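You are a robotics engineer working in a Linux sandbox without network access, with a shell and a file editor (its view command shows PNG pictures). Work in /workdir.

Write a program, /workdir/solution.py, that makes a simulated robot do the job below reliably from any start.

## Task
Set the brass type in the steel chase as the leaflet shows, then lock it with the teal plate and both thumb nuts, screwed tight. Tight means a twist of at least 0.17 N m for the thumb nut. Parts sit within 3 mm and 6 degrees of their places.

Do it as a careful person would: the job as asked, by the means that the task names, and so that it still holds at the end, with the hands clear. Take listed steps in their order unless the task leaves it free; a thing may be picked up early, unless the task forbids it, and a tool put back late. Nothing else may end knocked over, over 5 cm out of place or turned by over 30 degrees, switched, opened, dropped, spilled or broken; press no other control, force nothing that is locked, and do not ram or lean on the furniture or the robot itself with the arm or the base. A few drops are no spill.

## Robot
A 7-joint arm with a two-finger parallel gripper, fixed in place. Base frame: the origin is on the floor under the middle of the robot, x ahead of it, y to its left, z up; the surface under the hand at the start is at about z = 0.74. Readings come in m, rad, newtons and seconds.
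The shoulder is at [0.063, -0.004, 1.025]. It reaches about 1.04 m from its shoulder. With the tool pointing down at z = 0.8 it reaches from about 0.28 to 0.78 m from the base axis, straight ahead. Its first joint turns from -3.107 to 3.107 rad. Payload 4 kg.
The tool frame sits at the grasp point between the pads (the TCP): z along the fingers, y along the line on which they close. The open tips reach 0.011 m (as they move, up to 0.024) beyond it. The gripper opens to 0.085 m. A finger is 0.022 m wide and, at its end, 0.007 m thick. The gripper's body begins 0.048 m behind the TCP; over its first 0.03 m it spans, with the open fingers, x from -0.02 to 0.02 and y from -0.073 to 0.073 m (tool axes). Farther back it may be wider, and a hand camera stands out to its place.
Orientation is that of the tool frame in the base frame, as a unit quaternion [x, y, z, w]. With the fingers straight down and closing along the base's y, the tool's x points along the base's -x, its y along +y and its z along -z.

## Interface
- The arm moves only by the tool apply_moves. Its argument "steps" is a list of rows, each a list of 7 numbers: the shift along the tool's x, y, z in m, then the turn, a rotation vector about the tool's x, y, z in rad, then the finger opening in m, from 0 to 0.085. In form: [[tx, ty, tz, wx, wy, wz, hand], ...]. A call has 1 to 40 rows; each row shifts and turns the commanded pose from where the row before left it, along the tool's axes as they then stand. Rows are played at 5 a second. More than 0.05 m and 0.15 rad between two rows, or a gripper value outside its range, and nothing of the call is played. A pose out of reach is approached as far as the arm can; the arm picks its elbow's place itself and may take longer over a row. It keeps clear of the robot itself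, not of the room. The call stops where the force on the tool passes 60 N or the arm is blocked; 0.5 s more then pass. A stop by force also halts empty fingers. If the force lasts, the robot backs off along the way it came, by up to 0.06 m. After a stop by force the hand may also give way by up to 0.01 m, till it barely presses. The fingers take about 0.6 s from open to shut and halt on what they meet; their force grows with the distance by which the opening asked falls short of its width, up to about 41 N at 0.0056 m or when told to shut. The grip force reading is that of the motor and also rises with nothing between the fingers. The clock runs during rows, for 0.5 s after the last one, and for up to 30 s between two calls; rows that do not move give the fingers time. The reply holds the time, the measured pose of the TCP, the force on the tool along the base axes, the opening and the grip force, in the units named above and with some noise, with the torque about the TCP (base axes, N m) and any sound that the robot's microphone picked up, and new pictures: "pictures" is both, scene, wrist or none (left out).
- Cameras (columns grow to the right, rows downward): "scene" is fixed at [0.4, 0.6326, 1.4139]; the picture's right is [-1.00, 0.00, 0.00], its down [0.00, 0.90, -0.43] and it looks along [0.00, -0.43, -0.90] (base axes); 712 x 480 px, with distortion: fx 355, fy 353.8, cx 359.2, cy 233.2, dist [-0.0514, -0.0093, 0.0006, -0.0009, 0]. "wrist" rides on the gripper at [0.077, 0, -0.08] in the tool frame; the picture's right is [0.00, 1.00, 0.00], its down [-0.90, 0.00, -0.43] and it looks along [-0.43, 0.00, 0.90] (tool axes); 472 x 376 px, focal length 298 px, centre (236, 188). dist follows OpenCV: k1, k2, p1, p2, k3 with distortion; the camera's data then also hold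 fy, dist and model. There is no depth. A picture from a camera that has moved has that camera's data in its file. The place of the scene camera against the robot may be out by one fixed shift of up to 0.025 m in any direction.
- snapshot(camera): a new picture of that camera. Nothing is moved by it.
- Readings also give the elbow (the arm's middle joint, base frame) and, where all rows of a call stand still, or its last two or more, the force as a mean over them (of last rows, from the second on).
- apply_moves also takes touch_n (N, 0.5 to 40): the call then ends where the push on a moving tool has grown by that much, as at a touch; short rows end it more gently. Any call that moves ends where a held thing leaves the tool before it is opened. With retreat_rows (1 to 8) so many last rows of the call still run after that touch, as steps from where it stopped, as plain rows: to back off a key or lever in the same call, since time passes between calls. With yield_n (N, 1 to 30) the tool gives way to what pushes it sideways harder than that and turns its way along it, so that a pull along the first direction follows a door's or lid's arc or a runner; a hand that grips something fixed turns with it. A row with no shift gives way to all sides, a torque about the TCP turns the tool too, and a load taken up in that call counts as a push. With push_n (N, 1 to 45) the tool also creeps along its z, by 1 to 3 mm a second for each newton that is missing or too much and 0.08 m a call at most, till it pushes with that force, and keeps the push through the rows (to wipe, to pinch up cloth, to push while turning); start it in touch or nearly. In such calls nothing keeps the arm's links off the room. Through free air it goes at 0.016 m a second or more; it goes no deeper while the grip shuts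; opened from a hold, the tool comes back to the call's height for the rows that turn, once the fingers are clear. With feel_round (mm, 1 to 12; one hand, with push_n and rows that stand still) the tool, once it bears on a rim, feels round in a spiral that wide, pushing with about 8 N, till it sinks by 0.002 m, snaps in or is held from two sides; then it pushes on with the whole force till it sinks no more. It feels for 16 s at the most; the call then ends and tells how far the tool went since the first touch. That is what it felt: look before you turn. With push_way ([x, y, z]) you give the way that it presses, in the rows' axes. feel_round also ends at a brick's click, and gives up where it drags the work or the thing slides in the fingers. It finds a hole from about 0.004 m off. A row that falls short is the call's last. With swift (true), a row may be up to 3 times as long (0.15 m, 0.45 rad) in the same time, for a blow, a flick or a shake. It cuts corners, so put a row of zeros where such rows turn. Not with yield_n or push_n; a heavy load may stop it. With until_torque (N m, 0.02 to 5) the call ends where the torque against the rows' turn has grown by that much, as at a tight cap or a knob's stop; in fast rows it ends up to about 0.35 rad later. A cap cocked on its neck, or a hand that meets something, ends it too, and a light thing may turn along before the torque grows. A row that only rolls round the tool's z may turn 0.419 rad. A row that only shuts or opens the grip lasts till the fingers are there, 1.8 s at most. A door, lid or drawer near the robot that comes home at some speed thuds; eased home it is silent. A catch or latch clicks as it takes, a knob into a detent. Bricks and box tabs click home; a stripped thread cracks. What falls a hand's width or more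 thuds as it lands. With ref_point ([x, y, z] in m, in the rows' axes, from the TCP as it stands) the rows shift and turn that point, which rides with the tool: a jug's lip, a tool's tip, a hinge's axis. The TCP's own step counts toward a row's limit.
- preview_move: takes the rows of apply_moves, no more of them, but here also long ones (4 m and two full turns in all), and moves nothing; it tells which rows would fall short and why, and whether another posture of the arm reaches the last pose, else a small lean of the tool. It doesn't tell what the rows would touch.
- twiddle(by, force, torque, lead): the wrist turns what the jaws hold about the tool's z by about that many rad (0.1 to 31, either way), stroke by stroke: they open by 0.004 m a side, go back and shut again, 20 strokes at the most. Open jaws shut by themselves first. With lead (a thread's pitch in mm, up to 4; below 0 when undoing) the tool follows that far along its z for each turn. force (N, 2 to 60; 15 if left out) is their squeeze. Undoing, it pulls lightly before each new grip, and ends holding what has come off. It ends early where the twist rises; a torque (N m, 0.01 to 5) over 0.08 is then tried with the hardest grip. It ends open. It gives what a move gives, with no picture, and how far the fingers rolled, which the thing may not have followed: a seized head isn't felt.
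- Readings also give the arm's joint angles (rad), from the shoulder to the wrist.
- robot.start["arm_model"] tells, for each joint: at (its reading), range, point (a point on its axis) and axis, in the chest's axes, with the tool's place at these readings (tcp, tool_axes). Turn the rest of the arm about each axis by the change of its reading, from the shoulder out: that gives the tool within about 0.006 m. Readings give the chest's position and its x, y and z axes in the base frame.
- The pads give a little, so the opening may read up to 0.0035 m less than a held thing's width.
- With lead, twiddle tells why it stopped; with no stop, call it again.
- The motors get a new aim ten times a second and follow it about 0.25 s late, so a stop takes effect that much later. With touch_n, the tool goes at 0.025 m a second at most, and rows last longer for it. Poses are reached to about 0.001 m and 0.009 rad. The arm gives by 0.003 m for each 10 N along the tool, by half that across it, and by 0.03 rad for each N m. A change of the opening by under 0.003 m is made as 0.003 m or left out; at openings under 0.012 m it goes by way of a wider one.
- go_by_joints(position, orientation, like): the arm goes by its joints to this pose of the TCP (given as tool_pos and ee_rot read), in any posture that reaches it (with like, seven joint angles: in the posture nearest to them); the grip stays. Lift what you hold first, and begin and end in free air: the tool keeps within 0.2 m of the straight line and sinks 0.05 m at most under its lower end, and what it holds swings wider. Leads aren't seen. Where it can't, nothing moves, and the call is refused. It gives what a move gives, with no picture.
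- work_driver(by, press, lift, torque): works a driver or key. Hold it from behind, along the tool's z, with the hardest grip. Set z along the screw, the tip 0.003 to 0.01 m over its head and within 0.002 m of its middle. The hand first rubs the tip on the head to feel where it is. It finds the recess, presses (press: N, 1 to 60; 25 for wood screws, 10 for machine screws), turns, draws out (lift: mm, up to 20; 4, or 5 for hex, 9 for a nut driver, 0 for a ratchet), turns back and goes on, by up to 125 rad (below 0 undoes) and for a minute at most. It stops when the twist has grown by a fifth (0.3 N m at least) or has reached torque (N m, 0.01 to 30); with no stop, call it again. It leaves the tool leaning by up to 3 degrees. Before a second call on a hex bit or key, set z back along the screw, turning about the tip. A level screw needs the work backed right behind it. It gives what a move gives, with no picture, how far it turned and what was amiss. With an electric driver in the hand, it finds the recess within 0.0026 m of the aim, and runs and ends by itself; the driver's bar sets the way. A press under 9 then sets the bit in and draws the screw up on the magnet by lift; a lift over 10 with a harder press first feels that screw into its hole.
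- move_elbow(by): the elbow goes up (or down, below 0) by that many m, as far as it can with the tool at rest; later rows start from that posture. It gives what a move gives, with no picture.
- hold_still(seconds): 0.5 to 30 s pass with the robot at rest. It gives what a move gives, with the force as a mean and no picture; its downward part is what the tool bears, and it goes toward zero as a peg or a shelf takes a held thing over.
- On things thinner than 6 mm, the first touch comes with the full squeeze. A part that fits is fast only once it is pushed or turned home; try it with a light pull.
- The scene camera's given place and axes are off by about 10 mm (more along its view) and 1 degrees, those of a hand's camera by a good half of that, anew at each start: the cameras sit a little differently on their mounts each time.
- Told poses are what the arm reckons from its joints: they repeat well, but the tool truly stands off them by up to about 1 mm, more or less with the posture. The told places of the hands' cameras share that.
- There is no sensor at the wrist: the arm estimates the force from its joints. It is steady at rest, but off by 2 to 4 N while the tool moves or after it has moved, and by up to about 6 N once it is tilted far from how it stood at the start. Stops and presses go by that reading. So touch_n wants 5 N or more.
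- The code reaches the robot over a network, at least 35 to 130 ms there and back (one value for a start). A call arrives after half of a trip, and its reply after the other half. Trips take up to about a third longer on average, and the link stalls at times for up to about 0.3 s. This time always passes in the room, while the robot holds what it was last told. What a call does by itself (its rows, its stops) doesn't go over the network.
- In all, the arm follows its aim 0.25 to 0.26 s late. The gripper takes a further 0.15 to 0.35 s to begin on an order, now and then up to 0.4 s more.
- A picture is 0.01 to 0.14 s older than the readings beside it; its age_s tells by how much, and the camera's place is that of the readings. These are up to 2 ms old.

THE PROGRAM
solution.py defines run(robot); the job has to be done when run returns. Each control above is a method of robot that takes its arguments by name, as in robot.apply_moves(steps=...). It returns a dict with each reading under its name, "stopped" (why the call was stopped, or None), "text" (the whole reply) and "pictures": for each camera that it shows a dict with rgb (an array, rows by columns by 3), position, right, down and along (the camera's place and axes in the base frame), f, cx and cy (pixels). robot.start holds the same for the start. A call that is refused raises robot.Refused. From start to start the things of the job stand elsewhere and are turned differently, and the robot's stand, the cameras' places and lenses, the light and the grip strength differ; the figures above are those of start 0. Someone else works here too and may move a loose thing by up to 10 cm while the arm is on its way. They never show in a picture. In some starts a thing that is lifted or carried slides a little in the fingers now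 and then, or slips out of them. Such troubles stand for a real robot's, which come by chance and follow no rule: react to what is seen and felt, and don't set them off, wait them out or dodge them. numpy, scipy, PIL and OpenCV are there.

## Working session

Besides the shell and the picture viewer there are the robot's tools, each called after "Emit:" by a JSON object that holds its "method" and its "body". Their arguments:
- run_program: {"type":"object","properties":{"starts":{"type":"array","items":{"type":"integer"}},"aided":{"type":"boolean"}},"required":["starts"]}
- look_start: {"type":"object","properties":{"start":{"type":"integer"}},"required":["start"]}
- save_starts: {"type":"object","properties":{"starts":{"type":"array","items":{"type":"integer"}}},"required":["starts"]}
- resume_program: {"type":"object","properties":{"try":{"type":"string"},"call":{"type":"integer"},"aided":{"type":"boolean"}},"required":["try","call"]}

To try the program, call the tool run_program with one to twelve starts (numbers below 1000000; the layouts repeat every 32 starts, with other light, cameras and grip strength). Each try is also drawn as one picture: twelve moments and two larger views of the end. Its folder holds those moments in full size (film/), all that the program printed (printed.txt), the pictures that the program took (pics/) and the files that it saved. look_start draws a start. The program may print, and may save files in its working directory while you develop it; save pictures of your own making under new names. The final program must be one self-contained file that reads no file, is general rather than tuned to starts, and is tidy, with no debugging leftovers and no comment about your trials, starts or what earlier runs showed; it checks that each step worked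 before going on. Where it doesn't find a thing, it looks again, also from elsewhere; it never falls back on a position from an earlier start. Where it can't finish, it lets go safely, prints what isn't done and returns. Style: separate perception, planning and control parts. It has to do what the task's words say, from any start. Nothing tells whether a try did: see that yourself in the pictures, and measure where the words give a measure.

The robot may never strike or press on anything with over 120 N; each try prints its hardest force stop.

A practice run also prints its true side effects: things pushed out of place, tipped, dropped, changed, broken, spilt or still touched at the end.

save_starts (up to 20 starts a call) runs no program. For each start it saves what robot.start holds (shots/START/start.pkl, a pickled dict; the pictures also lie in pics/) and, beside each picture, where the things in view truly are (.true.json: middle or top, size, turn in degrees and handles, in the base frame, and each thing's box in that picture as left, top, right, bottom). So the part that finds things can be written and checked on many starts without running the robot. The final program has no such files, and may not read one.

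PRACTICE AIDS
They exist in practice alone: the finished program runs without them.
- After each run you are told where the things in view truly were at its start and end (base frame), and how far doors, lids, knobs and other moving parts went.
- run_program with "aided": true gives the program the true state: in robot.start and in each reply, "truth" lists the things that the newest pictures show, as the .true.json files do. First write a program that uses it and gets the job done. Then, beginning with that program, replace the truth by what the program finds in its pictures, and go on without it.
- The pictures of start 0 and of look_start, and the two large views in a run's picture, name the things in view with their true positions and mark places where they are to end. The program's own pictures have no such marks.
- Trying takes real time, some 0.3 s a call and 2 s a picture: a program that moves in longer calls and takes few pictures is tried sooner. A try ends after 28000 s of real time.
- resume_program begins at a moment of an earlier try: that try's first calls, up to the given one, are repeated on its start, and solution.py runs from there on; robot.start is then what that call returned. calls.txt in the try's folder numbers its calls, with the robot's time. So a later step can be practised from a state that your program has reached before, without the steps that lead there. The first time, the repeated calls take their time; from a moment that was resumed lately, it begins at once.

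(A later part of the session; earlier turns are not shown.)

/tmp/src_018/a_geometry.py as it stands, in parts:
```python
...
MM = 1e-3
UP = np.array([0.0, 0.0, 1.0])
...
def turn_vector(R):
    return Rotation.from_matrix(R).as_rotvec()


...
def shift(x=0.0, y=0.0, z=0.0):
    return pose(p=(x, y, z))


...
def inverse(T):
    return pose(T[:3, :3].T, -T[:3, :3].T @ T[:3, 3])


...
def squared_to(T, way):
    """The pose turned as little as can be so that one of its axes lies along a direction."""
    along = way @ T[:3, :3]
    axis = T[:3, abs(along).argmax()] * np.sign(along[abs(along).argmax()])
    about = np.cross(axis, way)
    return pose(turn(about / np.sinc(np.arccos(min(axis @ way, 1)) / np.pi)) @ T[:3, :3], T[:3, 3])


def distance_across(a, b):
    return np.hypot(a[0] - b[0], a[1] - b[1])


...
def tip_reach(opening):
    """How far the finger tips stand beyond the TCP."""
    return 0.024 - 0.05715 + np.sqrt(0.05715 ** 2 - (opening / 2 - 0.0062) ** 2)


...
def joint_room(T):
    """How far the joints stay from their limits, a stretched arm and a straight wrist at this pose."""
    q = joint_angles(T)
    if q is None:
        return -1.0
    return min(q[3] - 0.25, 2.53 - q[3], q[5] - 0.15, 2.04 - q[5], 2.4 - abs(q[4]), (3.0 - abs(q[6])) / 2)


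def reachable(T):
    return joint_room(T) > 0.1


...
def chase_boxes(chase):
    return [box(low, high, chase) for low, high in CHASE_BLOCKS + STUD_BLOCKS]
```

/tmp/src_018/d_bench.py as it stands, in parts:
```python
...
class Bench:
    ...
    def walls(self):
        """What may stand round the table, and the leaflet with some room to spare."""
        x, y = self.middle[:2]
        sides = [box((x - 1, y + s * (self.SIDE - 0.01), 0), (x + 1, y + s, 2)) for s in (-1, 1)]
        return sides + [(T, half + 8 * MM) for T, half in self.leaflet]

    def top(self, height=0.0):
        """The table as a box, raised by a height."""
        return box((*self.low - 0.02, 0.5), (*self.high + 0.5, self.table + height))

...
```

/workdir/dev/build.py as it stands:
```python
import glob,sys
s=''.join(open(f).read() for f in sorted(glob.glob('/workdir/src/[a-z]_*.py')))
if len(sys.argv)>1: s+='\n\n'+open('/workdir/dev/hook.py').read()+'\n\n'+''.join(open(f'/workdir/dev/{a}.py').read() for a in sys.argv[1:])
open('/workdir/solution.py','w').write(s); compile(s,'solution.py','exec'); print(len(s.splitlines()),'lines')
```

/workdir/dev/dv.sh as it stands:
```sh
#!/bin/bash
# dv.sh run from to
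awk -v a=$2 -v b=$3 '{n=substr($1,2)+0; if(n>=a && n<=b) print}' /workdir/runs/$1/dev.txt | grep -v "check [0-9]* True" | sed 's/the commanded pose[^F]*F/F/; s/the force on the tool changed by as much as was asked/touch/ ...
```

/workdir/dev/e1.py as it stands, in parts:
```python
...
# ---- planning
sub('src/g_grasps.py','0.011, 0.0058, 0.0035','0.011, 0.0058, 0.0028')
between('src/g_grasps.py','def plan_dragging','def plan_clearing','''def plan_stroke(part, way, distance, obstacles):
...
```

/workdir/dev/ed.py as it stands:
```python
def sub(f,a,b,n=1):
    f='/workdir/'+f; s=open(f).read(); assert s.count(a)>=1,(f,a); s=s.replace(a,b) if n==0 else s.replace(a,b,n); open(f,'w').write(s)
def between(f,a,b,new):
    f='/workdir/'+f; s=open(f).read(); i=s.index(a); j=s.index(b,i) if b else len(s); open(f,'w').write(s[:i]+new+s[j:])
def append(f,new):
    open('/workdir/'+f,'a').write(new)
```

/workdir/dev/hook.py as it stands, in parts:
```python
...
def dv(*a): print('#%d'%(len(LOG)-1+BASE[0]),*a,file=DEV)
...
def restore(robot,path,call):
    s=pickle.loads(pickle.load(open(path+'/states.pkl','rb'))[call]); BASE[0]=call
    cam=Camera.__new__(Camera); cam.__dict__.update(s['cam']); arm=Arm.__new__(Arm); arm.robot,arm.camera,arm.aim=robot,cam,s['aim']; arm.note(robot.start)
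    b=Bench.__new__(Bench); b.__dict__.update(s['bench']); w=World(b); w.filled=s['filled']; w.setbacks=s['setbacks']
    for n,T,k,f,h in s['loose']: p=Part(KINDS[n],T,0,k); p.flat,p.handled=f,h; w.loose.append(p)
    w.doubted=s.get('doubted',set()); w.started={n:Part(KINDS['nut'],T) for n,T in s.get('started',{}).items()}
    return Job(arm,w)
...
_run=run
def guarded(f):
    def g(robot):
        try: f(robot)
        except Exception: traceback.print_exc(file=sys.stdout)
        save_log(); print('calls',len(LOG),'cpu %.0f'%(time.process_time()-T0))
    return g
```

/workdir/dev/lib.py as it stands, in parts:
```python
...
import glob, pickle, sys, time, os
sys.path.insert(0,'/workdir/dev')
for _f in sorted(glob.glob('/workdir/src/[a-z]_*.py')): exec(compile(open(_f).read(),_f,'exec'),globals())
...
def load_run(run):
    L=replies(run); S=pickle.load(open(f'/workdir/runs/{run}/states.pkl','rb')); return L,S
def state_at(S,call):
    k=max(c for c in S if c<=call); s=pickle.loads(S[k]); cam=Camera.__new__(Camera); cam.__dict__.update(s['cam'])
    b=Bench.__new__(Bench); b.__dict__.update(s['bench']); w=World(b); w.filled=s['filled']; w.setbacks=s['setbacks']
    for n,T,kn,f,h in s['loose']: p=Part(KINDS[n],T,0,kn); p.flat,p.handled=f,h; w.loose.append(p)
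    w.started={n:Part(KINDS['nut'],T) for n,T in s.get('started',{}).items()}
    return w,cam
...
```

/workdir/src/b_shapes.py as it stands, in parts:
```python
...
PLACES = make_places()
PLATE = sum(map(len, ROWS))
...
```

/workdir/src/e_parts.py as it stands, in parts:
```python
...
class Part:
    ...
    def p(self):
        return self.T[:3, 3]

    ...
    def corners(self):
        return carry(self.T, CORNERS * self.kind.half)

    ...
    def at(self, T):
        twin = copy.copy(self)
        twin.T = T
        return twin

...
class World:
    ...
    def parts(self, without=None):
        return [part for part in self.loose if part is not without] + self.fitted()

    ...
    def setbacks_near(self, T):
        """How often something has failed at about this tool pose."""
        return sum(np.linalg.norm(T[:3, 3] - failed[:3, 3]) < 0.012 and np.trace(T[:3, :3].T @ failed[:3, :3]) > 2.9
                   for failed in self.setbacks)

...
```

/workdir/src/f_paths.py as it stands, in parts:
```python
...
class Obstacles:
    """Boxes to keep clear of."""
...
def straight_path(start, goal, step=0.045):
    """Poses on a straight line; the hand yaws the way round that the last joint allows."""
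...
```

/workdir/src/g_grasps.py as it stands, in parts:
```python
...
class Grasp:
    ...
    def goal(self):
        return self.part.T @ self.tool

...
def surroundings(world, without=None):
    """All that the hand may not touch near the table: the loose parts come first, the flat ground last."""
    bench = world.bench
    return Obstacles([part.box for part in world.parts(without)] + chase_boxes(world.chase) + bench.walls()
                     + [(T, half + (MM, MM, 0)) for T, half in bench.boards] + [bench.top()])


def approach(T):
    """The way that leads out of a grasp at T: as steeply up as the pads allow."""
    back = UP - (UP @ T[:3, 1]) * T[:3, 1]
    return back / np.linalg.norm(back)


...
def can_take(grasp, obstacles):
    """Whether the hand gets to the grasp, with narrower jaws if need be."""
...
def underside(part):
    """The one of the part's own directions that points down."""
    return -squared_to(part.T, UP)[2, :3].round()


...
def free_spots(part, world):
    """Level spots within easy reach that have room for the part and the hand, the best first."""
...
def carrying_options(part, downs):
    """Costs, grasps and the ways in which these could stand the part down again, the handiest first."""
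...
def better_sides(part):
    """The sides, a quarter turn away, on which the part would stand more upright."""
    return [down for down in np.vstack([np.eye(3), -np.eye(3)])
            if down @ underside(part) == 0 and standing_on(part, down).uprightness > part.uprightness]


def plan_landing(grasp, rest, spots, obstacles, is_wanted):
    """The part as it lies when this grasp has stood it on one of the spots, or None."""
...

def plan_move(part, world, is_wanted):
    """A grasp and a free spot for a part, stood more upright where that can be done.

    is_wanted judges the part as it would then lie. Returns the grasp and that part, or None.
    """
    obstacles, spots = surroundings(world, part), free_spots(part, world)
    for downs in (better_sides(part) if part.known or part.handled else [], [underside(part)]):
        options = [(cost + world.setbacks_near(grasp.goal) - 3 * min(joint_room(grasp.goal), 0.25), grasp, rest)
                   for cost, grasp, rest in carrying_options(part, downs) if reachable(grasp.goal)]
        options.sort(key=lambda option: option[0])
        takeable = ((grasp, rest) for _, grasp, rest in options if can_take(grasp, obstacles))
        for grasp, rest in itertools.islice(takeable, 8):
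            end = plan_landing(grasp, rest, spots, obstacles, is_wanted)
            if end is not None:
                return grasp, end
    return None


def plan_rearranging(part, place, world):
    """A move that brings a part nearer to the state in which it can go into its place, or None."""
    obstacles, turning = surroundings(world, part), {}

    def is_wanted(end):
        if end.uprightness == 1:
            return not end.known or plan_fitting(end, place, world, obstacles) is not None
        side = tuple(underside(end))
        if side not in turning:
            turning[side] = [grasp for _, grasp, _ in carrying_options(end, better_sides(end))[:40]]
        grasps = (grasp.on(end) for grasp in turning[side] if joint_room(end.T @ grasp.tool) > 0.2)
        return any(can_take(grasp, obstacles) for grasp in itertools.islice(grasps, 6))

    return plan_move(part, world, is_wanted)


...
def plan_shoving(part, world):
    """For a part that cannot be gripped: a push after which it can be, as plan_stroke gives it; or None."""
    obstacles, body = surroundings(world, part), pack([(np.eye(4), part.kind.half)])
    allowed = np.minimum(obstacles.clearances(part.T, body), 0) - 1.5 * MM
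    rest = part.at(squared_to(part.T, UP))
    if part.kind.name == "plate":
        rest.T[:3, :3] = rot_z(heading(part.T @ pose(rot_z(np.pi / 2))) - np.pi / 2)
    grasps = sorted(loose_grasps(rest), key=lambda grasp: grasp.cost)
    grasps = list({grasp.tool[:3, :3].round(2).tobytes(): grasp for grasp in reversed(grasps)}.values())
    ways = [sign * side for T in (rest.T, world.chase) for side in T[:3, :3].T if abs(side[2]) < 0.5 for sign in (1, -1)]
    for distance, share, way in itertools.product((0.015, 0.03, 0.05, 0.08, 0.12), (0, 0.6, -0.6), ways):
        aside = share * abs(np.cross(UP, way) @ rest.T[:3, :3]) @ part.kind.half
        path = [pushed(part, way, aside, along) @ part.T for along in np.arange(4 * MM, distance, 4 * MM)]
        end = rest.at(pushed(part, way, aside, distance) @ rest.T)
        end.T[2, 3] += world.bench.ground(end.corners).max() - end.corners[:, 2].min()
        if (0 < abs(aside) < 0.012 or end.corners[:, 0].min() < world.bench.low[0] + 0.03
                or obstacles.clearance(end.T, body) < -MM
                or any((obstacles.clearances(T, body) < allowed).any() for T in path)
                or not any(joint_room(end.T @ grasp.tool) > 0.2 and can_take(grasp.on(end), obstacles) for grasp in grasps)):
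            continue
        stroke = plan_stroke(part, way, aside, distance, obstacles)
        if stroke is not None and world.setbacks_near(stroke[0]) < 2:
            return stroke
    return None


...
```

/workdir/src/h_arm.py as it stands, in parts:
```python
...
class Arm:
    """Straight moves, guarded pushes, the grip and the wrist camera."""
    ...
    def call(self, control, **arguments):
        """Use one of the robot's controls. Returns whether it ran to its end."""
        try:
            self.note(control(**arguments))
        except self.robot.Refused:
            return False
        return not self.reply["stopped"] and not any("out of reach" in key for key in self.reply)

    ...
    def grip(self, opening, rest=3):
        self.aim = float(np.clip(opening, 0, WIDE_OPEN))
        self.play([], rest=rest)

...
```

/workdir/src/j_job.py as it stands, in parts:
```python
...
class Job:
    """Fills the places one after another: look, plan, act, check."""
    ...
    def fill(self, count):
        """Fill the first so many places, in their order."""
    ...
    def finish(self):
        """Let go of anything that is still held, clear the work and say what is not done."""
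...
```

View /tmp/v.png

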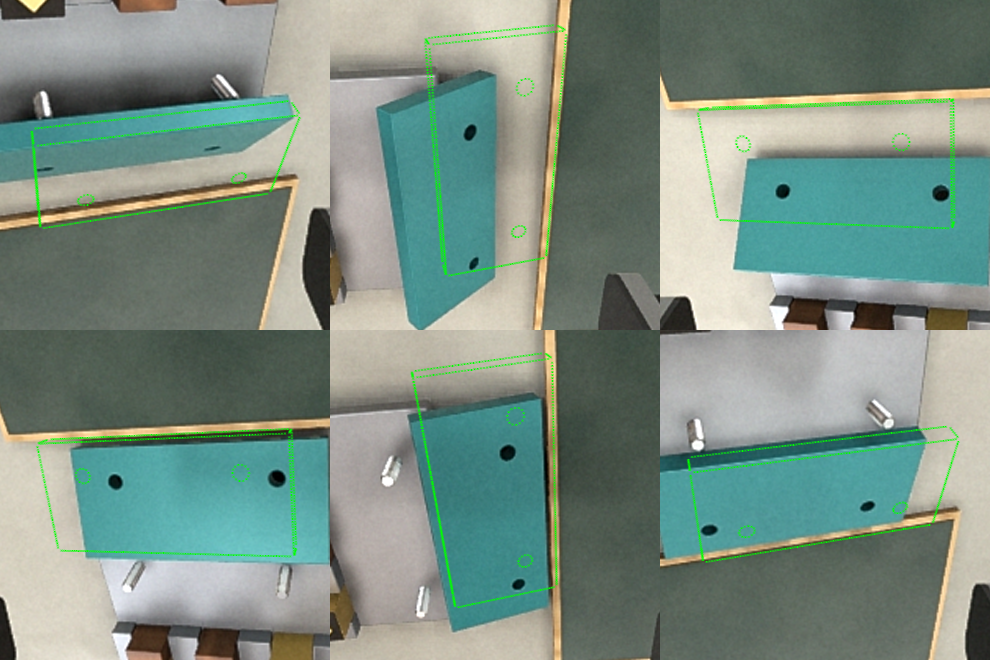

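```bash
cd /workdir/dev; cat > /tmp/e.py <<'E'
import sys; sys.path.insert(0,'/workdir/dev')
from ed import *
sub('src/g_grasps.py',"[(T, half + (MM, MM, 0)) for T, half in bench.boards]","[(T, half + (MM, MM, -0.6 * MM)) for T, half in bench.boards]")
between('src/g_grasps.py','def plan_move(','def plan_rearranging(','''def levelled(part, bench):
    """A stand-in for a part that leans a little: it lies flat, as low down as the part's lowest corner."""
    twin, bottom = part.at(squared_to(part.T, UP)), part.corners[:, 2].min()
    ground = bench.ground(part.corners).min()
    twin.T[2, 3] += (ground if bottom < ground + 2.5 * MM else bottom) - twin.corners[:, 2].min()
    twin.known = False
    return twin


def plan_move(part, world, is_wanted):
    """A grasp and a free spot for a part, stood more upright where that can be done.

    is_wanted judges the part as it would then lie. Returns the grasp and that part, or None.
    """
    obstacles, spots = surroundings(world, part), free_spots(part, world)
    ways = [(part, better_sides(part) if part.known or part.handled else []), (part, [underside(part)])]
    if part.kind.name == "plate" and abs(part.T[2, 2]) > 0.9:
        ways.append((levelled(part, world.bench), [underside(part)]))
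    for shape, downs in ways:
        options = [(cost + world.setbacks_near(grasp.goal) - 3 * min(joint_room(grasp.goal), 0.25), grasp, rest)
                   for cost, grasp, rest in carrying_options(shape, downs) if reachable(grasp.goal)]
        options.sort(key=lambda option: option[0])
        takeable = ((grasp, rest) for _, grasp, rest in options if can_take(grasp, obstacles))
        for grasp, rest in itertools.islice(takeable, 8):
            end = plan_landing(grasp, rest, spots, obstacles, is_wanted)
            if end is not None:
                return grasp, end
    return None


''')
sub('src/g_grasps.py',"""    for distance, share, way in itertools.product((0.015, 0.03, 0.05, 0.08, 0.12), (0, 0.6, -0.6), ways):""",
"""    tries = sum(distance_across(part.p, failed[:3, 3]) < 0.09 for failed in world.setbacks)
    distances = np.roll((0.015, 0.03, 0.05, 0.08, 0.12), -(tries // 2))
    for distance, share, way in itertools.product(distances, (0, 0.6, -0.6), ways):""")
E
python3 /tmp/e.py; cat > t67.py <<'E'
from lib import *
L,S=load_run('020_start1')
for k in sorted(S)[:12:2]:
    w,cam=state_at(S,k); P=[p for p in w.loose if p.kind.name=='plate'][0]; t=time.time()
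    m=plan_rearranging(P,PLACES[PLATE][1],w)
    print(k,P.p,np.degrees(P.tilt).round(),m and (m[0].goal[:3,3],m[0].goal[:3,2],m[0].goal[2,3]-tip_reach(.054),m[0].spare,m[1].p),time.time()-t)
print(sorted(S))
E
python3 t67.py
```

```text
798 [ 0.662 -0.047  0.751] 14.0 None 0.6448683738708496
841 [ 0.664 -0.051  0.751] 11.0 (array([ 0.664, -0.055,  0.773]), array([-0.006,  0.197, -0.98 ]), np.float64(0.7530447135138255), 0.012, array([ 0.644, -0.161,  0.75 ])) 0.2884354591369629
883 [ 0.665 -0.051  0.751] 11.0 (array([ 0.665, -0.055,  0.773]), array([-0.008,  0.194, -0.981]), np.float64(0.7530956474929285), 0.012, array([ 0.644, -0.161,  0.75 ])) 0.29854774475097656
925 [ 0.662 -0.051  0.751] 11.0 (array([ 0.662, -0.055,  0.773]), array([-0.011,  0.191, -0.981]), np.float64(0.7528757759070375), 0.012, array([ 0.644, -0.161,  0.75 ])) 0.26819777488708496
967 [ 0.662 -0.052  0.751] 11.0 (array([ 0.662, -0.056,  0.773]), array([-0.008,  0.192, -0.981]), np.float64(0.7529683860637686), 0.012, array([ 0.644, -0.161,  0.75 ])) 0.2518143653869629
1000 [ 0.662 -0.052  0.751] 11.0 (array([ 0.662, -0.056,  0.773]), array([-0.007,  0.19 , -0.982]), np.float64(0.7527207191580397), 0.012, array([ 0.644, -0.161,  0.75 ])) 0.22939467430114746
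[798, 820, 841, 862, 883, 904, 925, 946, 967, 984, 1000, 1016, 1033, 1050, 1067]
```

```bash
cd /workdir/dev; grep -n "def top" -A3 ../src/d_bench.py; cat > /tmp/e.py <<'E'
import sys; sys.path.insert(0,'/workdir/dev')
from ed import *
between('src/g_grasps.py','def surroundings(','def approach(','''def surroundings(world, without=None, give=0.0):
    """All that the hand may not touch near the table; the finger tips may press on the mats by give."""
    bench = world.bench
    return Obstacles([part.box for part in world.parts(without)] + chase_boxes(world.chase) + bench.walls()
                     + [(shift(z=-give) @ T, half + (MM, MM, 0)) for T, half in bench.boards] + [bench.top()])


''')
between('src/g_grasps.py','def levelled(','def plan_rearranging(','''def plan_move(part, world, is_wanted):
    """A grasp and a free spot for a part, stood more upright where that can be done.

    is_wanted judges the part as it would then lie. Returns the grasp and that part, or None.
    """
    obstacles, spots = surroundings(world, part), free_spots(part, world)
    better, same = better_sides(part) if part.known or part.handled else [], [underside(part)]
    for downs, limits in ((better, obstacles), (same, obstacles), (same, surroundings(world, part, 2.8 * MM))):
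        options = [(cost + world.setbacks_near(grasp.goal) - 3 * min(joint_room(grasp.goal), 0.25), grasp, rest)
                   for cost, grasp, rest in carrying_options(part, downs) if reachable(grasp.goal)]
        options.sort(key=lambda option: option[0])
        takeable = ((grasp, rest) for _, grasp, rest in options if can_take(grasp, limits))
        for grasp, rest in itertools.islice(takeable, 8):
            end = plan_landing(grasp, rest, spots, obstacles, is_wanted)
            if end is not None:
                return grasp, end
    return None


''')
E
python3 /tmp/e.py; python3 t67.py; cat > x_shove.py <<'E'
def x(robot):
    job=restore(robot,'/workdir/runs/020_start1',798); MAXM[0]=4; w=job.world
    try: job.fill(18)
    except GiveUp as e: print(e)
    job.finish()
run=guarded(x)
E
python3 build.py x_shove
```

```text
97:    def top(self, height=0.0):
98-        """The table as a box, raised by a height."""
99-        return box((*self.low - 0.02, 0.5), (*self.high + 0.5, self.table + height))
100-
798 [ 0.662 -0.047  0.751] 14.0 (array([ 0.662, -0.052,  0.773]), array([-0.001,  0.242, -0.97 ]), np.float64(0.7526328929614478), 0.012, array([ 0.644, -0.161,  0.75 ])) 0.652169942855835
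841 [ 0.664 -0.051  0.751] 11.0 (array([ 0.664, -0.055,  0.771]), array([-0.006,  0.197, -0.98 ]), np.float64(0.7505939290950234), 0.012, array([ 0.644, -0.161,  0.75 ])) 0.5581860542297363
883 [ 0.665 -0.051  0.751] 11.0 (array([ 0.661, -0.055,  0.773]), array([-0.008,  0.194, -0.981]), np.float64(0.7531324768090344), 0.012, array([ 0.644, -0.161,  0.75 ])) 0.26510119438171387
925 [ 0.662 -0.051  0.751] 11.0 (array([ 0.662, -0.055,  0.771]), array([-0.011,  0.191, -0.981]), np.float64(0.7504220499977338), 0.012, array([ 0.644, -0.161,  0.75 ])) 0.46030282974243164
967 [ 0.662 -0.052  0.751] 11.0 (array([ 0.647, -0.056,  0.773]), array([-0.008,  0.192, -0.981]), np.float64(0.753101895397957), 0.012, array([ 0.644, -0.161,  0.75 ])) 0.32596683502197266
1000 [ 0.662 -0.052  0.751] 11.0 (array([ 0.662, -0.055,  0.77 ]), array([-0.007,  0.19 , -0.982]), np.float64(0.7502662286215547), 0.012, array([ 0.644, -0.161,  0.75 ])) 0.5899291038513184
[798, 820, 841, 862, 883, 904, 925, 946, 967, 984, 1000, 1016, 1033, 1050, 1067]
2785 lines
```

Emit:
{"method": "resume_program", "body": {"try": "020_start1", "call": 798, "aided": true}}

```text
start 1: the program ran to its end; ended at 1636 s after 53 calls; force stops 0; side effects: none; picture: runs/021_start1/film.png
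truly, at the start (base frame, m): spacer block middle [0.581, -0.136, 0.756], turned 157.0 degrees; letter k die middle [0.68, 0.314, 0.758], turned -14.0 degrees; letter n die middle [0.681, 0.355, 0.758], turned -137.0 degrees; letter a die middle [0.702, 0.459, 0.75], turned 7.0 degrees; letter h die middle [0.706, 0.184, 0.75], turned -11.0 degrees; letter t die middle [0.672, 0.215, 0.758], turned 47.0 degrees; spacer block middle [0.678, -0.052, 0.75], turned 100.0 degrees; spacer block middle [0.642, -0.078, 0.756], turned 76.0 degrees; heart die middle [0.754, 0.333, 0.754], turned -101.0 degrees; letter u die middle [0.567, 0.424, 0.758], turned -47.0 degrees; letter o die middle [0.658, 0.402, 0.758], turned -157.0 degrees; letter y die middle [0.641, 0.313, 0.758], turned 133.0 degrees; leaf die middle [0.625, 0.468, 0.752], turned 149.0 degrees; spacer block middle [0.574, -0.036, 0.75], turned 169.0 degrees; border die middle [0.678, -0.115, 0.758], turned -92.0 degrees; star die middle [0.592, 0.242, 0.758], turned 84.0 degrees
truly, at the end (base frame, m): spacer block middle [0.662, 0.146, 0.762], turned -90.0 degrees; letter k die middle [0.7, 0.13, 0.764], turned -90.0 degrees; letter n die middle [0.7, 0.111, 0.764], turned -90.0 degrees; letter a die middle [0.7, 0.091, 0.764], turned -90.0 degrees; letter h die middle [0.7, 0.071, 0.764], turned 90.0 degrees; letter t die middle [0.7, 0.052, 0.764], turned -90.0 degrees; spacer block middle [0.662, 0.037, 0.762], turned -90.0 degrees; spacer block middle [0.699, 0.037, 0.762], turned -90.0 degrees; heart die middle [0.662, 0.131, 0.764], turned -90.0 degrees; letter u die middle [0.662, 0.112, 0.764], turned -90.0 degrees; letter o die middle [0.662, 0.091, 0.764], turned 90.0 degrees; letter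 y die middle [0.662, 0.071, 0.764], turned -90.0 degrees; leaf die middle [0.662, 0.053, 0.764], turned -90.0 degrees; spacer block middle [0.7, 0.146, 0.762], turned -90.0 degrees; border die middle [0.624, 0.056, 0.764], turned 90.0 degrees; star die middle [0.624, 0.091, 0.764], turned -90.0 degrees
Not in place: nut, nut
calls 54 cpu 7
```

```bash
cd /workdir/runs; for d in 017_start2 017_start30 018_start14 018_start16 018_start19 018_start25 018_start31 019_start25 020_start1 021_start1; do echo $d $(stat -c '%y' $d/printed.txt | cut -c12-19) $(ls -tr $d/pics | head -1 | xargs -I{} stat -c '%y' $d/pics/{} | cut -c12-19) $(stat -c '%y' $d/dev.txt | cut -c12-19); done; ../dev/dv.sh 021_start1 798 860 | cut -c1-150; df -h /workdir | tail -1; du -sh /workdir/runs
```

```text
017_start2 01:19:01 00:00:00 01:18:57
017_start30 01:26:31 00:00:00 01:26:27
018_start14 02:45:22 00:00:00 02:45:19
018_start16 02:42:06 00:00:00 02:42:03
018_start19 02:44:39 00:00:00 02:44:35
018_start25 04:51:11 00:00:00 04:51:05
018_start31 02:42:35 00:00:00 02:42:32
019_start25 05:39:43 00:00:00 05:39:38
020_start1 06:15:59 00:00:00 06:15:55
021_start1 06:27:33 00:00:00 06:27:27
#798 == place 17 plate cpu 0
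#805 examine plate@[662 -47 751] t14 -> plate@[662 -47 752] t16 d [-0.2 -0.2 0.5]
#808 hover [-0.3 0.5 -0.1] [ 0. -0. -0.1] lean 15 spare 12
#812 took w54.1 [ 0. 0.5 -1. ] [ 0. -0. -0.] F [ 0.9 -1.5 -2.7]
#814 let go F [-0.8 -1.8 2.8] p [ 643.4 -162.3 773.4]
#816 put plate@[ 644 -161 750] t0f lean 0
#816 == place 17 plate cpu 2
#823 examine plate@[ 644 -161 750] t0f -> plate@[ 643 -162 750] t0f d [-0.7 -0.8 0. ]
#825 hover [-0.1 0.4 -0. ] [ 0. -0. 0.] lean 0 spare 12
#829 took w54.1 [0. 0.7 0.4] [ 0. -0. -0.] F [ 0.5 -2.3 -1.4]
#831 bring hold [ 0. -0.1 0.4] [ 0. -0. -0.1] chase [ 0. -0.4 -0. ] [-0. 0. -0.4]
#833 STOP find_studs row 10: it sank and bears again, or is held from two sides; F [0.9, -1.0, 1.5] p [661.4 -0.1 790.7]
#833 studs h -4.6 [0.0006, -0.0019, -0.0009] [ 0.9 -1. 1.5]
#833 let go F [ 0.9 -1. 1.5] p [661.4 -0.1 790.7]
#838 == place 17 plate cpu 5
#844 check 13 False [2.2 0.1 0. ] [-0.1 -0.1 0.3]
#844 UNFILLED 13
#844 check 17 False [ 2. 0.1 -0.2] [-0.1 -0.1 0.4]
#844 examine plate@[661 2 756] t0 -> plate@[662 1 756] t0f d [ 0.4 -1.3 0. ]
#844 == place 13 spacer cpu 6
#850 examine spacer@[661 39 761] t0 -> None d 
/dev/vda        252G  7.8G   74G  10% /
5.7G	/workdir/runs
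```

```bash
cd /workdir/runs; tail -8 021_start1/dev.txt | cut -c1-120; for d in 018_*; do echo $d $(grep -h "check 17" $d/dev.txt | sed 's/.*check 17//; s/\] \[.*//' | tr -s ' ' | head -3 | tr '\n' ';') UNF $(grep -c UNFILLED $d/dev.txt); done; grep -h "check.*False" 018_*/dev.txt | cut -c1-100 | head -20
```

```text
#844  examine plate@[661   2 756] t0 -> plate@[662   1 756] t0f d [ 0.4 -1.3  0. ]
#844 == place 13 spacer cpu 6
#850  check 6 True [0.2 0.  0.2] [ 0.2 -0.4  0.7]
#850  check 11 True [0.3 0.  0.8] [-0.1  0.1  0.3]
#850  check 12 True [0.2 0.1 0.5] [ 0.1  0.8 -0.2]
#850  check 13 True [ 0.4  0.3 -0.1] [-0.3 -0.3  0.3]
#850  check 17 True [ 0.5  0.6 -0. ] [0.2 0.3 0.5]
#850  examine spacer@[661  39 761] t0 -> None d 
018_start14 True [ 0.1 0.8 -0. ; True [-0.7 1.1 0.3; UNF 0
018_start16 True [-0.1 0.7 0.3; True [-0.7 0.9 0.3; UNF 0
018_start19 True [ 0.3 -0.9 -0.5; True [ 0.2 -0.8 -0.4; UNF 0
018_start20 True [ 0.1 -0.7 0. ; True [-0.2 -0.5 0.2; UNF 0
018_start22 True [0.3 0.6 0.1; True [-0.4 0.6 0.2; UNF 0
018_start23 True [ 1.2 -0.8 -0.6; True [ 0.5 -0.6 -0.4; UNF 0
018_start24 True [ 0.1 -0.4 0. ; True [ 0. -0.4 0.3; UNF 0
018_start25 True [-0.3 0.4 -0.1; True [-0.9 0.6 0.3; UNF 0
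018_start26 True [ 0.6 -0.6 -0.3; True [ 0.2 -0.6 0.2; UNF 0
018_start28 UNF 0
018_start29 True [ 0.4 -1.1 -0. ; True [-0.1 -1.4 0.4; UNF 0
018_start31 True [-0.2 0.8 -0.3; True [-0.3 1. 0.2; UNF 0
```

```bash
cd /workdir/dev; cat > x_stress.py <<'E'
RND=[None]; DROP=[None]; DONE=set(); MAXM[0]=30; Job.ATTEMPTS=16
_fit=Job.fit
def _f(s,part,grasp,number):
    p=.3 if number<PLATE else .65
    if number not in DONE and RND[0].random()<p: DROP[0]=int(RND[0].integers(0,5))
    DONE.add(number)
    try: return _fit(s,part,grasp,number)
    finally: DROP[0]=None
Job.fit=_f
_move=Arm.move
def _m(s,*goals,step=.045,**o):
    if DROP[0] is None or TAG[0]!='bring' or step!=.03: return _move(s,*goals,step=step,**o)
    poses=[s.T]
    for g in goals: poses+=straight_path(poses[-1],g,step)
    links=[inverse(a)@b for a,b in zip(poses,poses[1:])]
    rows=[[*map(float,T[:3,3]),*map(float,turn_vector(T[:3,:3])),s.aim] for T in links]+[[0.]*6+[s.aim] for _ in range(2)]
    far=[np.linalg.norm(T[:3,3]-poses[-1][:3,3]) for T in poses[1:]]
    k=next(i for i,d in enumerate(far) if d<=DROP[0]*.025+1e-6)
    for r in rows[k:]: r[6]=min(.085,s.aim+.016)
    dv(' FORCED DROP',DROP[0]); DROP[0]=None
    cut=max(0,len(rows)-40)
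    if cut: s.call(s.robot.apply_moves,steps=rows[:cut])
    s.call(s.robot.apply_moves,steps=rows[cut:]); s.grip(s.aim,4)
    return True
Arm.move=_m
def x(robot):
    RND[0]=np.random.default_rng(int(abs(robot.start['tool_pos'][0])*1e4+robot.start['pictures']['wrist']['rgb'].sum()%1000)); _run(robot)
run=guarded(x)
E
python3 build.py x_stress
```

```text
2807 lines
```

Emit:
{"method": "run_program", "body": {"starts": [32,35,36,40,44,46,48,52], "aided": true}}

```text
start 32: the program ran to its end; ended at 878 s after 436 calls; force stops 0; side effects: none; picture: runs/022_start32/film.png
truly, at the start (base frame, m): spacer block middle [0.61, -0.138, 0.756], turned 127.0 degrees; letter k die middle [0.731, 0.323, 0.752], turned -156.0 degrees; letter n die middle [0.676, 0.302, 0.758], turned -81.0 degrees; letter a die middle [0.544, 0.407, 0.758], turned -93.0 degrees; letter h die middle [0.566, 0.257, 0.758], turned -95.0 degrees; letter t die middle [0.565, 0.187, 0.748], turned -78.0 degrees; spacer block middle [0.566, -0.064, 0.75], turned -147.0 degrees; spacer block middle [0.526, -0.038, 0.75], turned 3.0 degrees; heart die middle [0.66, 0.351, 0.758], turned -96.0 degrees; letter u die middle [0.486, 0.368, 0.75], turned 92.0 degrees; letter o die middle [0.567, 0.466, 0.752], turned -22.0 degrees; letter y die middle [0.602, 0.295, 0.758], turned -83.0 degrees; leaf die middle [0.61, 0.468, 0.752], turned 34.0 degrees; spacer block middle [0.619, -0.078, 0.756], turned -52.0 degrees; border die middle [0.535, -0.169, 0.758], turned -94.0 degrees; star die middle [0.626, 0.198, 0.755], turned -50.0 degrees
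truly, at the end (base frame, m): spacer block middle [0.61, -0.138, 0.756], turned 127.0 degrees; letter k die middle [0.65, 0.13, 0.764], turned -90.0 degrees; letter n die middle [0.65, 0.111, 0.764], turned -90.0 degrees; letter a die middle [0.575, 0.078, 0.766], turned -91.0 degrees; letter h die middle [0.566, 0.257, 0.758], turned -95.0 degrees; letter t die middle [0.474, 0.282, 0.748], turned -159.0 degrees; spacer block middle [0.566, -0.064, 0.75], turned -147.0 degrees; spacer block middle [0.65, 0.146, 0.762], turned 90.0 degrees; heart die middle [0.66, 0.351, 0.758], turned -96.0 degrees; letter u die middle [0.486, 0.368, 0.75], turned 92.0 degrees; letter o die middle [0.567, 0.466, 0.752], turned -22.0 degrees; letter y die middle [0.602, 0.295, 0.758], turned -83.0 degrees; leaf die middle [0.61, 0.468, 0.752], turned 34.0 degrees; spacer block middle [0.619, -0.078, 0.756], turned -52.0 degrees; border die middle [0.535, -0.169, 0.758], turned -94.0 degrees; star die middle [0.626, 0.198, 0.755], turned -51.0 degrees
Trouble: the N slipped out of the fingers
Trouble: the A slipped out of the fingers
Trouble: the A is not where it was seen
Trouble: the A is not where it was seen
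Giving up: the A would not go into its place
Not in place: A, H, T, spacer, spacer, heart, U, O, Y, leaf, spacer, border, star, border, plate, nut, nut
calls 437 cpu 142

start 35: the program ran to its end; ended at 2872 s after 1091 calls; force stops 0; side effects: none; picture: runs/022_start35/film.png
truly, at the start (base frame, m): spacer block middle [0.468, -0.142, 0.75], turned 60.0 degrees; letter k die middle [0.685, 0.225, 0.752], turned -131.0 degrees; letter n die middle [0.596, 0.213, 0.758], turned -146.0 degrees; letter a die middle [0.601, 0.366, 0.752], turned 160.0 degrees; letter h die middle [0.52, 0.094, 0.754], turned -156.0 degrees; letter t die middle [0.482, 0.161, 0.758], turned 8.0 degrees; spacer block middle [0.465, -0.298, 0.756], turned 122.0 degrees; spacer block middle [0.533, -0.211, 0.756], turned 87.0 degrees; heart die middle [0.547, 0.25, 0.758], turned -131.0 degrees; letter u die middle [0.669, 0.316, 0.751], turned -166.0 degrees; letter o die middle [0.61, 0.307, 0.758], turned -86.0 degrees; letter y die middle [0.558, 0.208, 0.758], turned -9.0 degrees; leaf die middle [0.504, 0.319, 0.758], turned -14.0 degrees; spacer block middle [0.534, -0.157, 0.75], turned 138.0 degrees; border die middle [0.47, -0.197, 0.758], turned -175.0 degrees; star die middle [0.602, 0.093, 0.754], turned -30.0 degrees
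truly, at the end (base frame, m): spacer block middle [0.6, 0.046, 0.762], turned -90.0 degrees; letter k die middle [0.6, 0.029, 0.764], turned -90.0 degrees; letter n die middle [0.6, 0.01, 0.764], turned -90.0 degrees; letter a die middle [0.6, -0.01, 0.764], turned -90.0 degrees; letter h die middle [0.6, -0.03, 0.764], turned 90.0 degrees; letter t die middle [0.6, -0.048, 0.764], turned -90.0 degrees; spacer block middle [0.562, -0.063, 0.762], turned 90.0 degrees; spacer block middle [0.6, -0.063, 0.762], turned -90.0 degrees; heart die middle [0.562, 0.031, 0.764], turned -90.0 degrees; letter u die middle [0.562, 0.012, 0.764], turned -90.0 degrees; letter o die middle [0.562, -0.009, 0.764], turned 90.0 degrees; letter y die middle [0.562, -0.029, 0.764], turned -90.0 degrees; leaf die middle [0.562, -0.047, 0.764], turned -90.0 degrees; spacer block middle [0.562, 0.046, 0.762], turned 90.0 degrees; border die middle [0.524, -0.044, 0.764], turned -90.0 degrees; star die middle [0.524, -0.009, 0.764], turned -90.0 degrees
Trouble: the spacer slipped out of the fingers
Trouble: the H slipped out of the fingers
Trouble: the H slipped out of the fingers
Trouble: the O slipped out of the fingers
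Trouble: the Y slipped out of the fingers
Trouble: the spacer slipped out of the fingers
Trouble: the plate slipped out of the fingers
Trouble: the nut slipped out of the fingers
Trouble: the nut did not run down its stud
Trouble: the nut slipped out of the fingers
Trouble: the nut slipped out of the fingers
The type is set and locked.
calls 1092 cpu 146

start 36: the program ran to its end; ended at 2488 s after 1114 calls; force stops 0; side effects: none; picture: runs/022_start36/film.png
truly, at the start (base frame, m): spacer block middle [0.574, -0.192, 0.756], turned -95.0 degrees; letter k die middle [0.66, 0.245, 0.758], turned 0.0 degrees; letter n die middle [0.736, 0.277, 0.752], turned 11.0 degrees; letter a die middle [0.544, 0.357, 0.758], turned -93.0 degrees; letter h die middle [0.663, 0.17, 0.758], turned -27.0 degrees; letter t die middle [0.551, 0.164, 0.758], turned 103.0 degrees; spacer block middle [0.515, -0.075, 0.75], turned 122.0 degrees; spacer block middle [0.614, -0.197, 0.756], turned 152.0 degrees; heart die middle [0.637, 0.295, 0.758], turned -1.0 degrees; letter u die middle [0.705, 0.157, 0.755], turned 35.0 degrees; letter o die middle [0.587, 0.399, 0.755], turned -135.0 degrees; letter y die middle [0.626, 0.258, 0.758], turned -156.0 degrees; leaf die middle [0.649, 0.401, 0.752], turned 72.0 degrees; spacer block middle [0.512, -0.202, 0.756], turned -128.0 degrees; border die middle [0.513, -0.246, 0.758], turned 15.0 degrees; star die middle [0.519, 0.111, 0.752], turned -113.0 degrees
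truly, at the end (base frame, m): spacer block middle [0.65, -0.013, 0.762], turned -90.0 degrees; letter k die middle [0.65, 0.08, 0.764], turned -90.0 degrees; letter n die middle [0.65, 0.06, 0.764], turned -90.0 degrees; letter a die middle [0.65, 0.041, 0.764], turned -90.0 degrees; letter h die middle [0.65, 0.021, 0.764], turned 90.0 degrees; letter t die middle [0.65, 0.002, 0.764], turned -90.0 degrees; spacer block middle [0.65, 0.096, 0.762], turned -90.0 degrees; spacer block middle [0.612, 0.096, 0.762], turned -90.0 degrees; heart die middle [0.612, 0.081, 0.764], turned -90.0 degrees; letter u die middle [0.612, 0.062, 0.764], turned -90.0 degrees; letter o die middle [0.612, 0.041, 0.764], turned 90.0 degrees; letter y die middle [0.612, 0.021, 0.764], turned -90.0 degrees; leaf die middle [0.612, 0.003, 0.764], turned -90.0 degrees; spacer block middle [0.612, -0.014, 0.762], turned 90.0 degrees; border die middle [0.575, 0.006, 0.764], turned -90.0 degrees; star die middle [0.575, 0.041, 0.764], turned -90.0 degrees
Trouble: the K slipped out of the fingers
Trouble: the N slipped out of the fingers
Trouble: the T slipped out of the fingers
Trouble: the spacer slipped out of the fingers
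Trouble: the leaf slipped out of the fingers
Trouble: the spacer slipped out of the fingers
Trouble: the plate slipped out of the fingers
Trouble: the fingers did not shut on the plate
Trouble: the fingers did not shut on the plate
The type is set and locked.
calls 1115 cpu 155

start 40: the program ran to its end; ended at 462 s after 242 calls; force stops 0; side effects: none; picture: runs/022_start40/film.png
truly, at the start (base frame, m): spacer block middle [0.544, -0.195, 0.756], turned 17.0 degrees; letter k die middle [0.542, 0.315, 0.758], turned 63.0 degrees; letter n die middle [0.676, 0.306, 0.752], turned 104.0 degrees; letter a die middle [0.564, 0.36, 0.758], turned -98.0 degrees; letter h die middle [0.617, 0.2, 0.758], turned -130.0 degrees; letter t die middle [0.488, 0.191, 0.758], turned -11.0 degrees; spacer block middle [0.467, -0.074, 0.75], turned 138.0 degrees; spacer block middle [0.484, -0.197, 0.756], turned -117.0 degrees; heart die middle [0.603, 0.261, 0.758], turned 175.0 degrees; letter u die middle [0.487, 0.33, 0.758], turned 4.0 degrees; letter o die middle [0.61, 0.357, 0.758], turned -86.0 degrees; letter y die middle [0.552, 0.245, 0.758], turned -83.0 degrees; leaf die middle [0.601, 0.401, 0.754], turned -30.0 degrees; spacer block middle [0.492, -0.245, 0.756], turned -171.0 degrees; border die middle [0.493, -0.128, 0.758], turned -44.0 degrees; star die middle [0.557, 0.165, 0.758], turned -28.0 degrees
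truly, at the end (base frame, m): spacer block middle [0.544, -0.195, 0.756], turned 17.0 degrees; letter k die middle [0.6, 0.08, 0.764], turned -90.0 degrees; letter n die middle [0.523, 0.059, 0.766], turned -90.0 degrees; letter a die middle [0.564, 0.36, 0.758], turned -98.0 degrees; letter h die middle [0.617, 0.2, 0.758], turned -130.0 degrees; letter t die middle [0.488, 0.191, 0.758], turned -11.0 degrees; spacer block middle [0.6, 0.096, 0.762], turned -90.0 degrees; spacer block middle [0.484, -0.197, 0.756], turned -117.0 degrees; heart die middle [0.603, 0.261, 0.758], turned 175.0 degrees; letter u die middle [0.487, 0.33, 0.758], turned 4.0 degrees; letter o die middle [0.61, 0.357, 0.758], turned -86.0 degrees; letter y die middle [0.552, 0.245, 0.758], turned -83.0 degrees; leaf die middle [0.601, 0.401, 0.754], turned -30.0 degrees; spacer block middle [0.492, -0.245, 0.756], turned -171.0 degrees; border die middle [0.493, -0.128, 0.758], turned -44.0 degrees; star die middle [0.557, 0.165, 0.758], turned -28.0 degrees
Trouble: the N slipped out of the fingers
Giving up: the N would not go into its place
Not in place: N, A, H, T, spacer, spacer, heart, U, O, Y, leaf, spacer, border, star, border, plate, nut, nut
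calls 243 cpu 67

start 44: the program ran to its end; ended at 3494 s after 1573 calls; force stops 0; side effects: none; picture: runs/022_start44/film.png
truly, at the start (base frame, m): spacer block middle [0.665, -0.158, 0.756], turned 114.0 degrees; letter k die middle [0.644, 0.293, 0.758], turned 99.0 degrees; letter n die middle [0.717, 0.287, 0.75], turned -6.0 degrees; letter a die middle [0.544, 0.407, 0.758], turned -93.0 degrees; letter h die middle [0.639, 0.194, 0.752], turned 98.0 degrees; letter t die middle [0.549, 0.324, 0.758], turned -159.0 degrees; spacer block middle [0.522, -0.141, 0.756], turned -111.0 degrees; spacer block middle [0.608, -0.2, 0.756], turned -114.0 degrees; heart die middle [0.736, 0.362, 0.752], turned 41.0 degrees; letter u die middle [0.502, 0.314, 0.755], turned 56.0 degrees; letter o die middle [0.59, 0.451, 0.755], turned -134.0 degrees; letter y die middle [0.685, 0.353, 0.758], turned -157.0 degrees; leaf die middle [0.602, 0.407, 0.758], turned 90.0 degrees; spacer block middle [0.595, -0.151, 0.756], turned 21.0 degrees; border die middle [0.604, -0.092, 0.758], turned 170.0 degrees; star die middle [0.513, 0.109, 0.752], turned -143.0 degrees
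truly, at the end (base frame, m): spacer block middle [0.649, 0.037, 0.762], turned -90.0 degrees; letter k die middle [0.65, 0.13, 0.764], turned -90.0 degrees; letter n die middle [0.65, 0.11, 0.764], turned -90.0 degrees; letter a die middle [0.65, 0.091, 0.764], turned -90.0 degrees; letter h die middle [0.65, 0.071, 0.764], turned -90.0 degrees; letter t die middle [0.65, 0.052, 0.764], turned -90.0 degrees; spacer block middle [0.612, 0.146, 0.762], turned -90.0 degrees; spacer block middle [0.612, 0.037, 0.762], turned 90.0 degrees; heart die middle [0.612, 0.131, 0.764], turned -90.0 degrees; letter u die middle [0.612, 0.112, 0.764], turned -90.0 degrees; letter o die middle [0.612, 0.091, 0.764], turned 90.0 degrees; letter y die middle [0.612, 0.071, 0.764], turned -90.0 degrees; leaf die middle [0.612, 0.053, 0.764], turned -90.0 degrees; spacer block middle [0.65, 0.146, 0.762], turned 90.0 degrees; border die middle [0.574, 0.127, 0.764], turned -90.0 degrees; star die middle [0.574, 0.091, 0.764], turned -90.0 degrees
Trouble: the spacer slipped out of the fingers
Trouble: the K slipped out of the fingers
Trouble: something is in the way in the chase
Trouble: something is in the way in the chase
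Trouble: something is in the way in the chase
Trouble: the A slipped out of the fingers
Trouble: the T slipped out of the fingers
Trouble: the spacer slipped out of the fingers
Trouble: the spacer slipped out of the fingers
Trouble: the leaf slipped out of the fingers
Trouble: there is no way to take the O
Trouble: the star slipped out of the fingers
Trouble: the border slipped out of the fingers
Trouble: the nut slipped out of the fingers
Trouble: the nut slipped out of the fingers
The type is set and locked.
calls 1574 cpu 224

start 46: the program ran to its end; ended at 2363 s after 1042 calls; force stops 0; side effects: none; picture: runs/022_start46/film.png
truly, at the start (base frame, m): spacer block middle [0.613, -0.059, 0.75], turned -170.0 degrees; letter k die middle [0.66, 0.295, 0.758], turned 0.0 degrees; letter n die middle [0.602, 0.351, 0.758], turned -94.0 degrees; letter a die middle [0.631, 0.451, 0.755], turned -144.0 degrees; letter h die middle [0.566, 0.334, 0.758], turned 19.0 degrees; letter t die middle [0.557, 0.291, 0.758], turned 150.0 degrees; spacer block middle [0.557, -0.192, 0.756], turned -159.0 degrees; spacer block middle [0.671, -0.066, 0.75], turned 84.0 degrees; heart die middle [0.723, 0.344, 0.752], turned -180.0 degrees; letter u die middle [0.498, 0.301, 0.754], turned 65.0 degrees; letter o die middle [0.677, 0.407, 0.758], turned 118.0 degrees; letter y die middle [0.721, 0.296, 0.749], turned -7.0 degrees; leaf die middle [0.602, 0.407, 0.758], turned 90.0 degrees; spacer block middle [0.561, -0.055, 0.75], turned 177.0 degrees; border die middle [0.628, -0.115, 0.758], turned -92.0 degrees; star die middle [0.551, 0.226, 0.758], turned -179.0 degrees
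truly, at the end (base frame, m): spacer block middle [0.649, 0.146, 0.762], turned -90.0 degrees; letter k die middle [0.65, 0.13, 0.764], turned -90.0 degrees; letter n die middle [0.65, 0.11, 0.764], turned 90.0 degrees; letter a die middle [0.65, 0.091, 0.764], turned -90.0 degrees; letter h die middle [0.65, 0.071, 0.764], turned 90.0 degrees; letter t die middle [0.65, 0.052, 0.764], turned -90.0 degrees; spacer block middle [0.612, 0.037, 0.762], turned -90.0 degrees; spacer block middle [0.612, 0.146, 0.762], turned -90.0 degrees; heart die middle [0.612, 0.131, 0.764], turned -90.0 degrees; letter u die middle [0.612, 0.112, 0.764], turned -90.0 degrees; letter o die middle [0.612, 0.091, 0.764], turned 90.0 degrees; letter y die middle [0.612, 0.071, 0.764], turned -90.0 degrees; leaf die middle [0.612, 0.053, 0.764], turned -90.0 degrees; spacer block middle [0.65, 0.037, 0.762], turned -90.0 degrees; border die middle [0.574, 0.056, 0.764], turned 90.0 degrees; star die middle [0.575, 0.092, 0.764], turned -90.0 degrees
Trouble: the A slipped out of the fingers
Trouble: the U slipped out of the fingers
Trouble: the O slipped out of the fingers
Trouble: the border slipped out of the fingers
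Trouble: the plate slipped out of the fingers
Trouble: the nut slipped out of the fingers
The type is set and locked.
calls 1043 cpu 131

start 48: the program ran to its end; ended at 2970 s after 1278 calls; force stops 0; side effects: none; picture: runs/022_start48/film.png
truly, at the start (base frame, m): spacer block middle [0.469, -0.145, 0.756], turned 94.0 degrees; letter k die middle [0.672, 0.374, 0.752], turned 164.0 degrees; letter n die middle [0.552, 0.401, 0.758], turned -94.0 degrees; letter a die middle [0.528, 0.46, 0.758], turned -9.0 degrees; letter h die middle [0.533, 0.347, 0.758], turned -124.0 degrees; letter t die middle [0.565, 0.24, 0.748], turned -82.0 degrees; spacer block middle [0.527, -0.092, 0.756], turned 32.0 degrees; spacer block middle [0.473, -0.065, 0.756], turned 135.0 degrees; heart die middle [0.61, 0.401, 0.758], turned -96.0 degrees; letter u die middle [0.453, 0.41, 0.755], turned 35.0 degrees; letter o die middle [0.54, 0.516, 0.75], turned 1.0 degrees; letter y die middle [0.576, 0.347, 0.758], turned -90.0 degrees; leaf die middle [0.598, 0.511, 0.752], turned -165.0 degrees; spacer block middle [0.599, -0.15, 0.756], turned -65.0 degrees; border die middle [0.549, -0.006, 0.752], turned 3.0 degrees; star die middle [0.506, 0.277, 0.758], turned 14.0 degrees
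truly, at the end (base frame, m): spacer block middle [0.561, 0.087, 0.762], turned -90.0 degrees; letter k die middle [0.6, 0.179, 0.764], turned -90.0 degrees; letter n die middle [0.6, 0.16, 0.764], turned 90.0 degrees; letter a die middle [0.6, 0.14, 0.764], turned -90.0 degrees; letter h die middle [0.6, 0.12, 0.764], turned -90.0 degrees; letter t die middle [0.6, 0.102, 0.764], turned -90.0 degrees; spacer block middle [0.6, 0.087, 0.762], turned 90.0 degrees; spacer block middle [0.6, 0.196, 0.762], turned -90.0 degrees; heart die middle [0.562, 0.181, 0.764], turned -90.0 degrees; letter u die middle [0.562, 0.162, 0.764], turned -90.0 degrees; letter o die middle [0.562, 0.141, 0.764], turned -90.0 degrees; letter y die middle [0.562, 0.121, 0.764], turned -90.0 degrees; leaf die middle [0.562, 0.103, 0.764], turned -90.0 degrees; spacer block middle [0.562, 0.196, 0.762], turned 90.0 degrees; border die middle [0.524, 0.106, 0.764], turned 90.0 degrees; star die middle [0.524, 0.141, 0.764], turned -90.0 degrees
Trouble: the K slipped out of the fingers
Trouble: the K slipped out of the fingers
Trouble: the K slipped out of the fingers
Trouble: the heart slipped out of the fingers
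Trouble: the U slipped out of the fingers
Trouble: the U slipped out of the fingers
Trouble: the Y slipped out of the fingers
Trouble: the leaf slipped out of the fingers
Trouble: the border slipped out of the fingers
Trouble: the star slipped out of the fingers
Trouble: the border slipped out of the fingers
Trouble: the nut slipped out of the fingers
The type is set and locked.
calls 1279 cpu 167

start 52: the program ran to its end; ended at 2095 s after 893 calls; force stops 0; side effects: none; picture: runs/022_start52/film.png
truly, at the start (base frame, m): spacer block middle [0.501, -0.248, 0.756], turned -5.0 degrees; letter k die middle [0.675, 0.311, 0.752], turned -77.0 degrees; letter n die middle [0.608, 0.247, 0.758], turned 162.0 degrees; letter a die middle [0.527, 0.407, 0.752], turned 139.0 degrees; letter h die middle [0.466, 0.288, 0.758], turned -42.0 degrees; letter t die middle [0.553, 0.177, 0.758], turned -167.0 degrees; spacer block middle [0.508, -0.203, 0.756], turned -43.0 degrees; spacer block middle [0.476, -0.164, 0.756], turned -165.0 degrees; heart die middle [0.656, 0.271, 0.752], turned -27.0 degrees; letter u die middle [0.483, 0.339, 0.758], turned -176.0 degrees; letter o die middle [0.613, 0.414, 0.752], turned 87.0 degrees; letter y die middle [0.552, 0.245, 0.758], turned -83.0 degrees; leaf die middle [0.558, 0.34, 0.758], turned 172.0 degrees; spacer block middle [0.52, -0.137, 0.756], turned 102.0 degrees; border die middle [0.576, -0.167, 0.758], turned -92.0 degrees; star die middle [0.483, 0.216, 0.758], turned 7.0 degrees
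truly, at the end (base frame, m): spacer block middle [0.562, -0.013, 0.762], turned 90.0 degrees; letter k die middle [0.6, 0.08, 0.764], turned -90.0 degrees; letter n die middle [0.6, 0.06, 0.764], turned -90.0 degrees; letter a die middle [0.599, 0.041, 0.764], turned -90.0 degrees; letter h die middle [0.6, 0.021, 0.764], turned 90.0 degrees; letter t die middle [0.6, 0.002, 0.764], turned -90.0 degrees; spacer block middle [0.562, 0.096, 0.762], turned 90.0 degrees; spacer block middle [0.6, -0.013, 0.762], turned -90.0 degrees; heart die middle [0.562, 0.081, 0.764], turned -90.0 degrees; letter u die middle [0.562, 0.062, 0.764], turned -90.0 degrees; letter o die middle [0.562, 0.041, 0.764], turned 90.0 degrees; letter y die middle [0.562, 0.021, 0.764], turned -90.0 degrees; leaf die middle [0.562, 0.003, 0.764], turned -90.0 degrees; spacer block middle [0.6, 0.096, 0.762], turned 90.0 degrees; border die middle [0.524, 0.006, 0.764], turned 90.0 degrees; star die middle [0.524, 0.041, 0.764], turned -90.0 degrees
Trouble: the spacer slipped out of the fingers
Trouble: the T slipped out of the fingers
Trouble: the O slipped out of the fingers
Trouble: the plate slipped out of the fingers
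Trouble: the nut slipped out of the fingers
The type is set and locked.
calls 893 cpu 110
```

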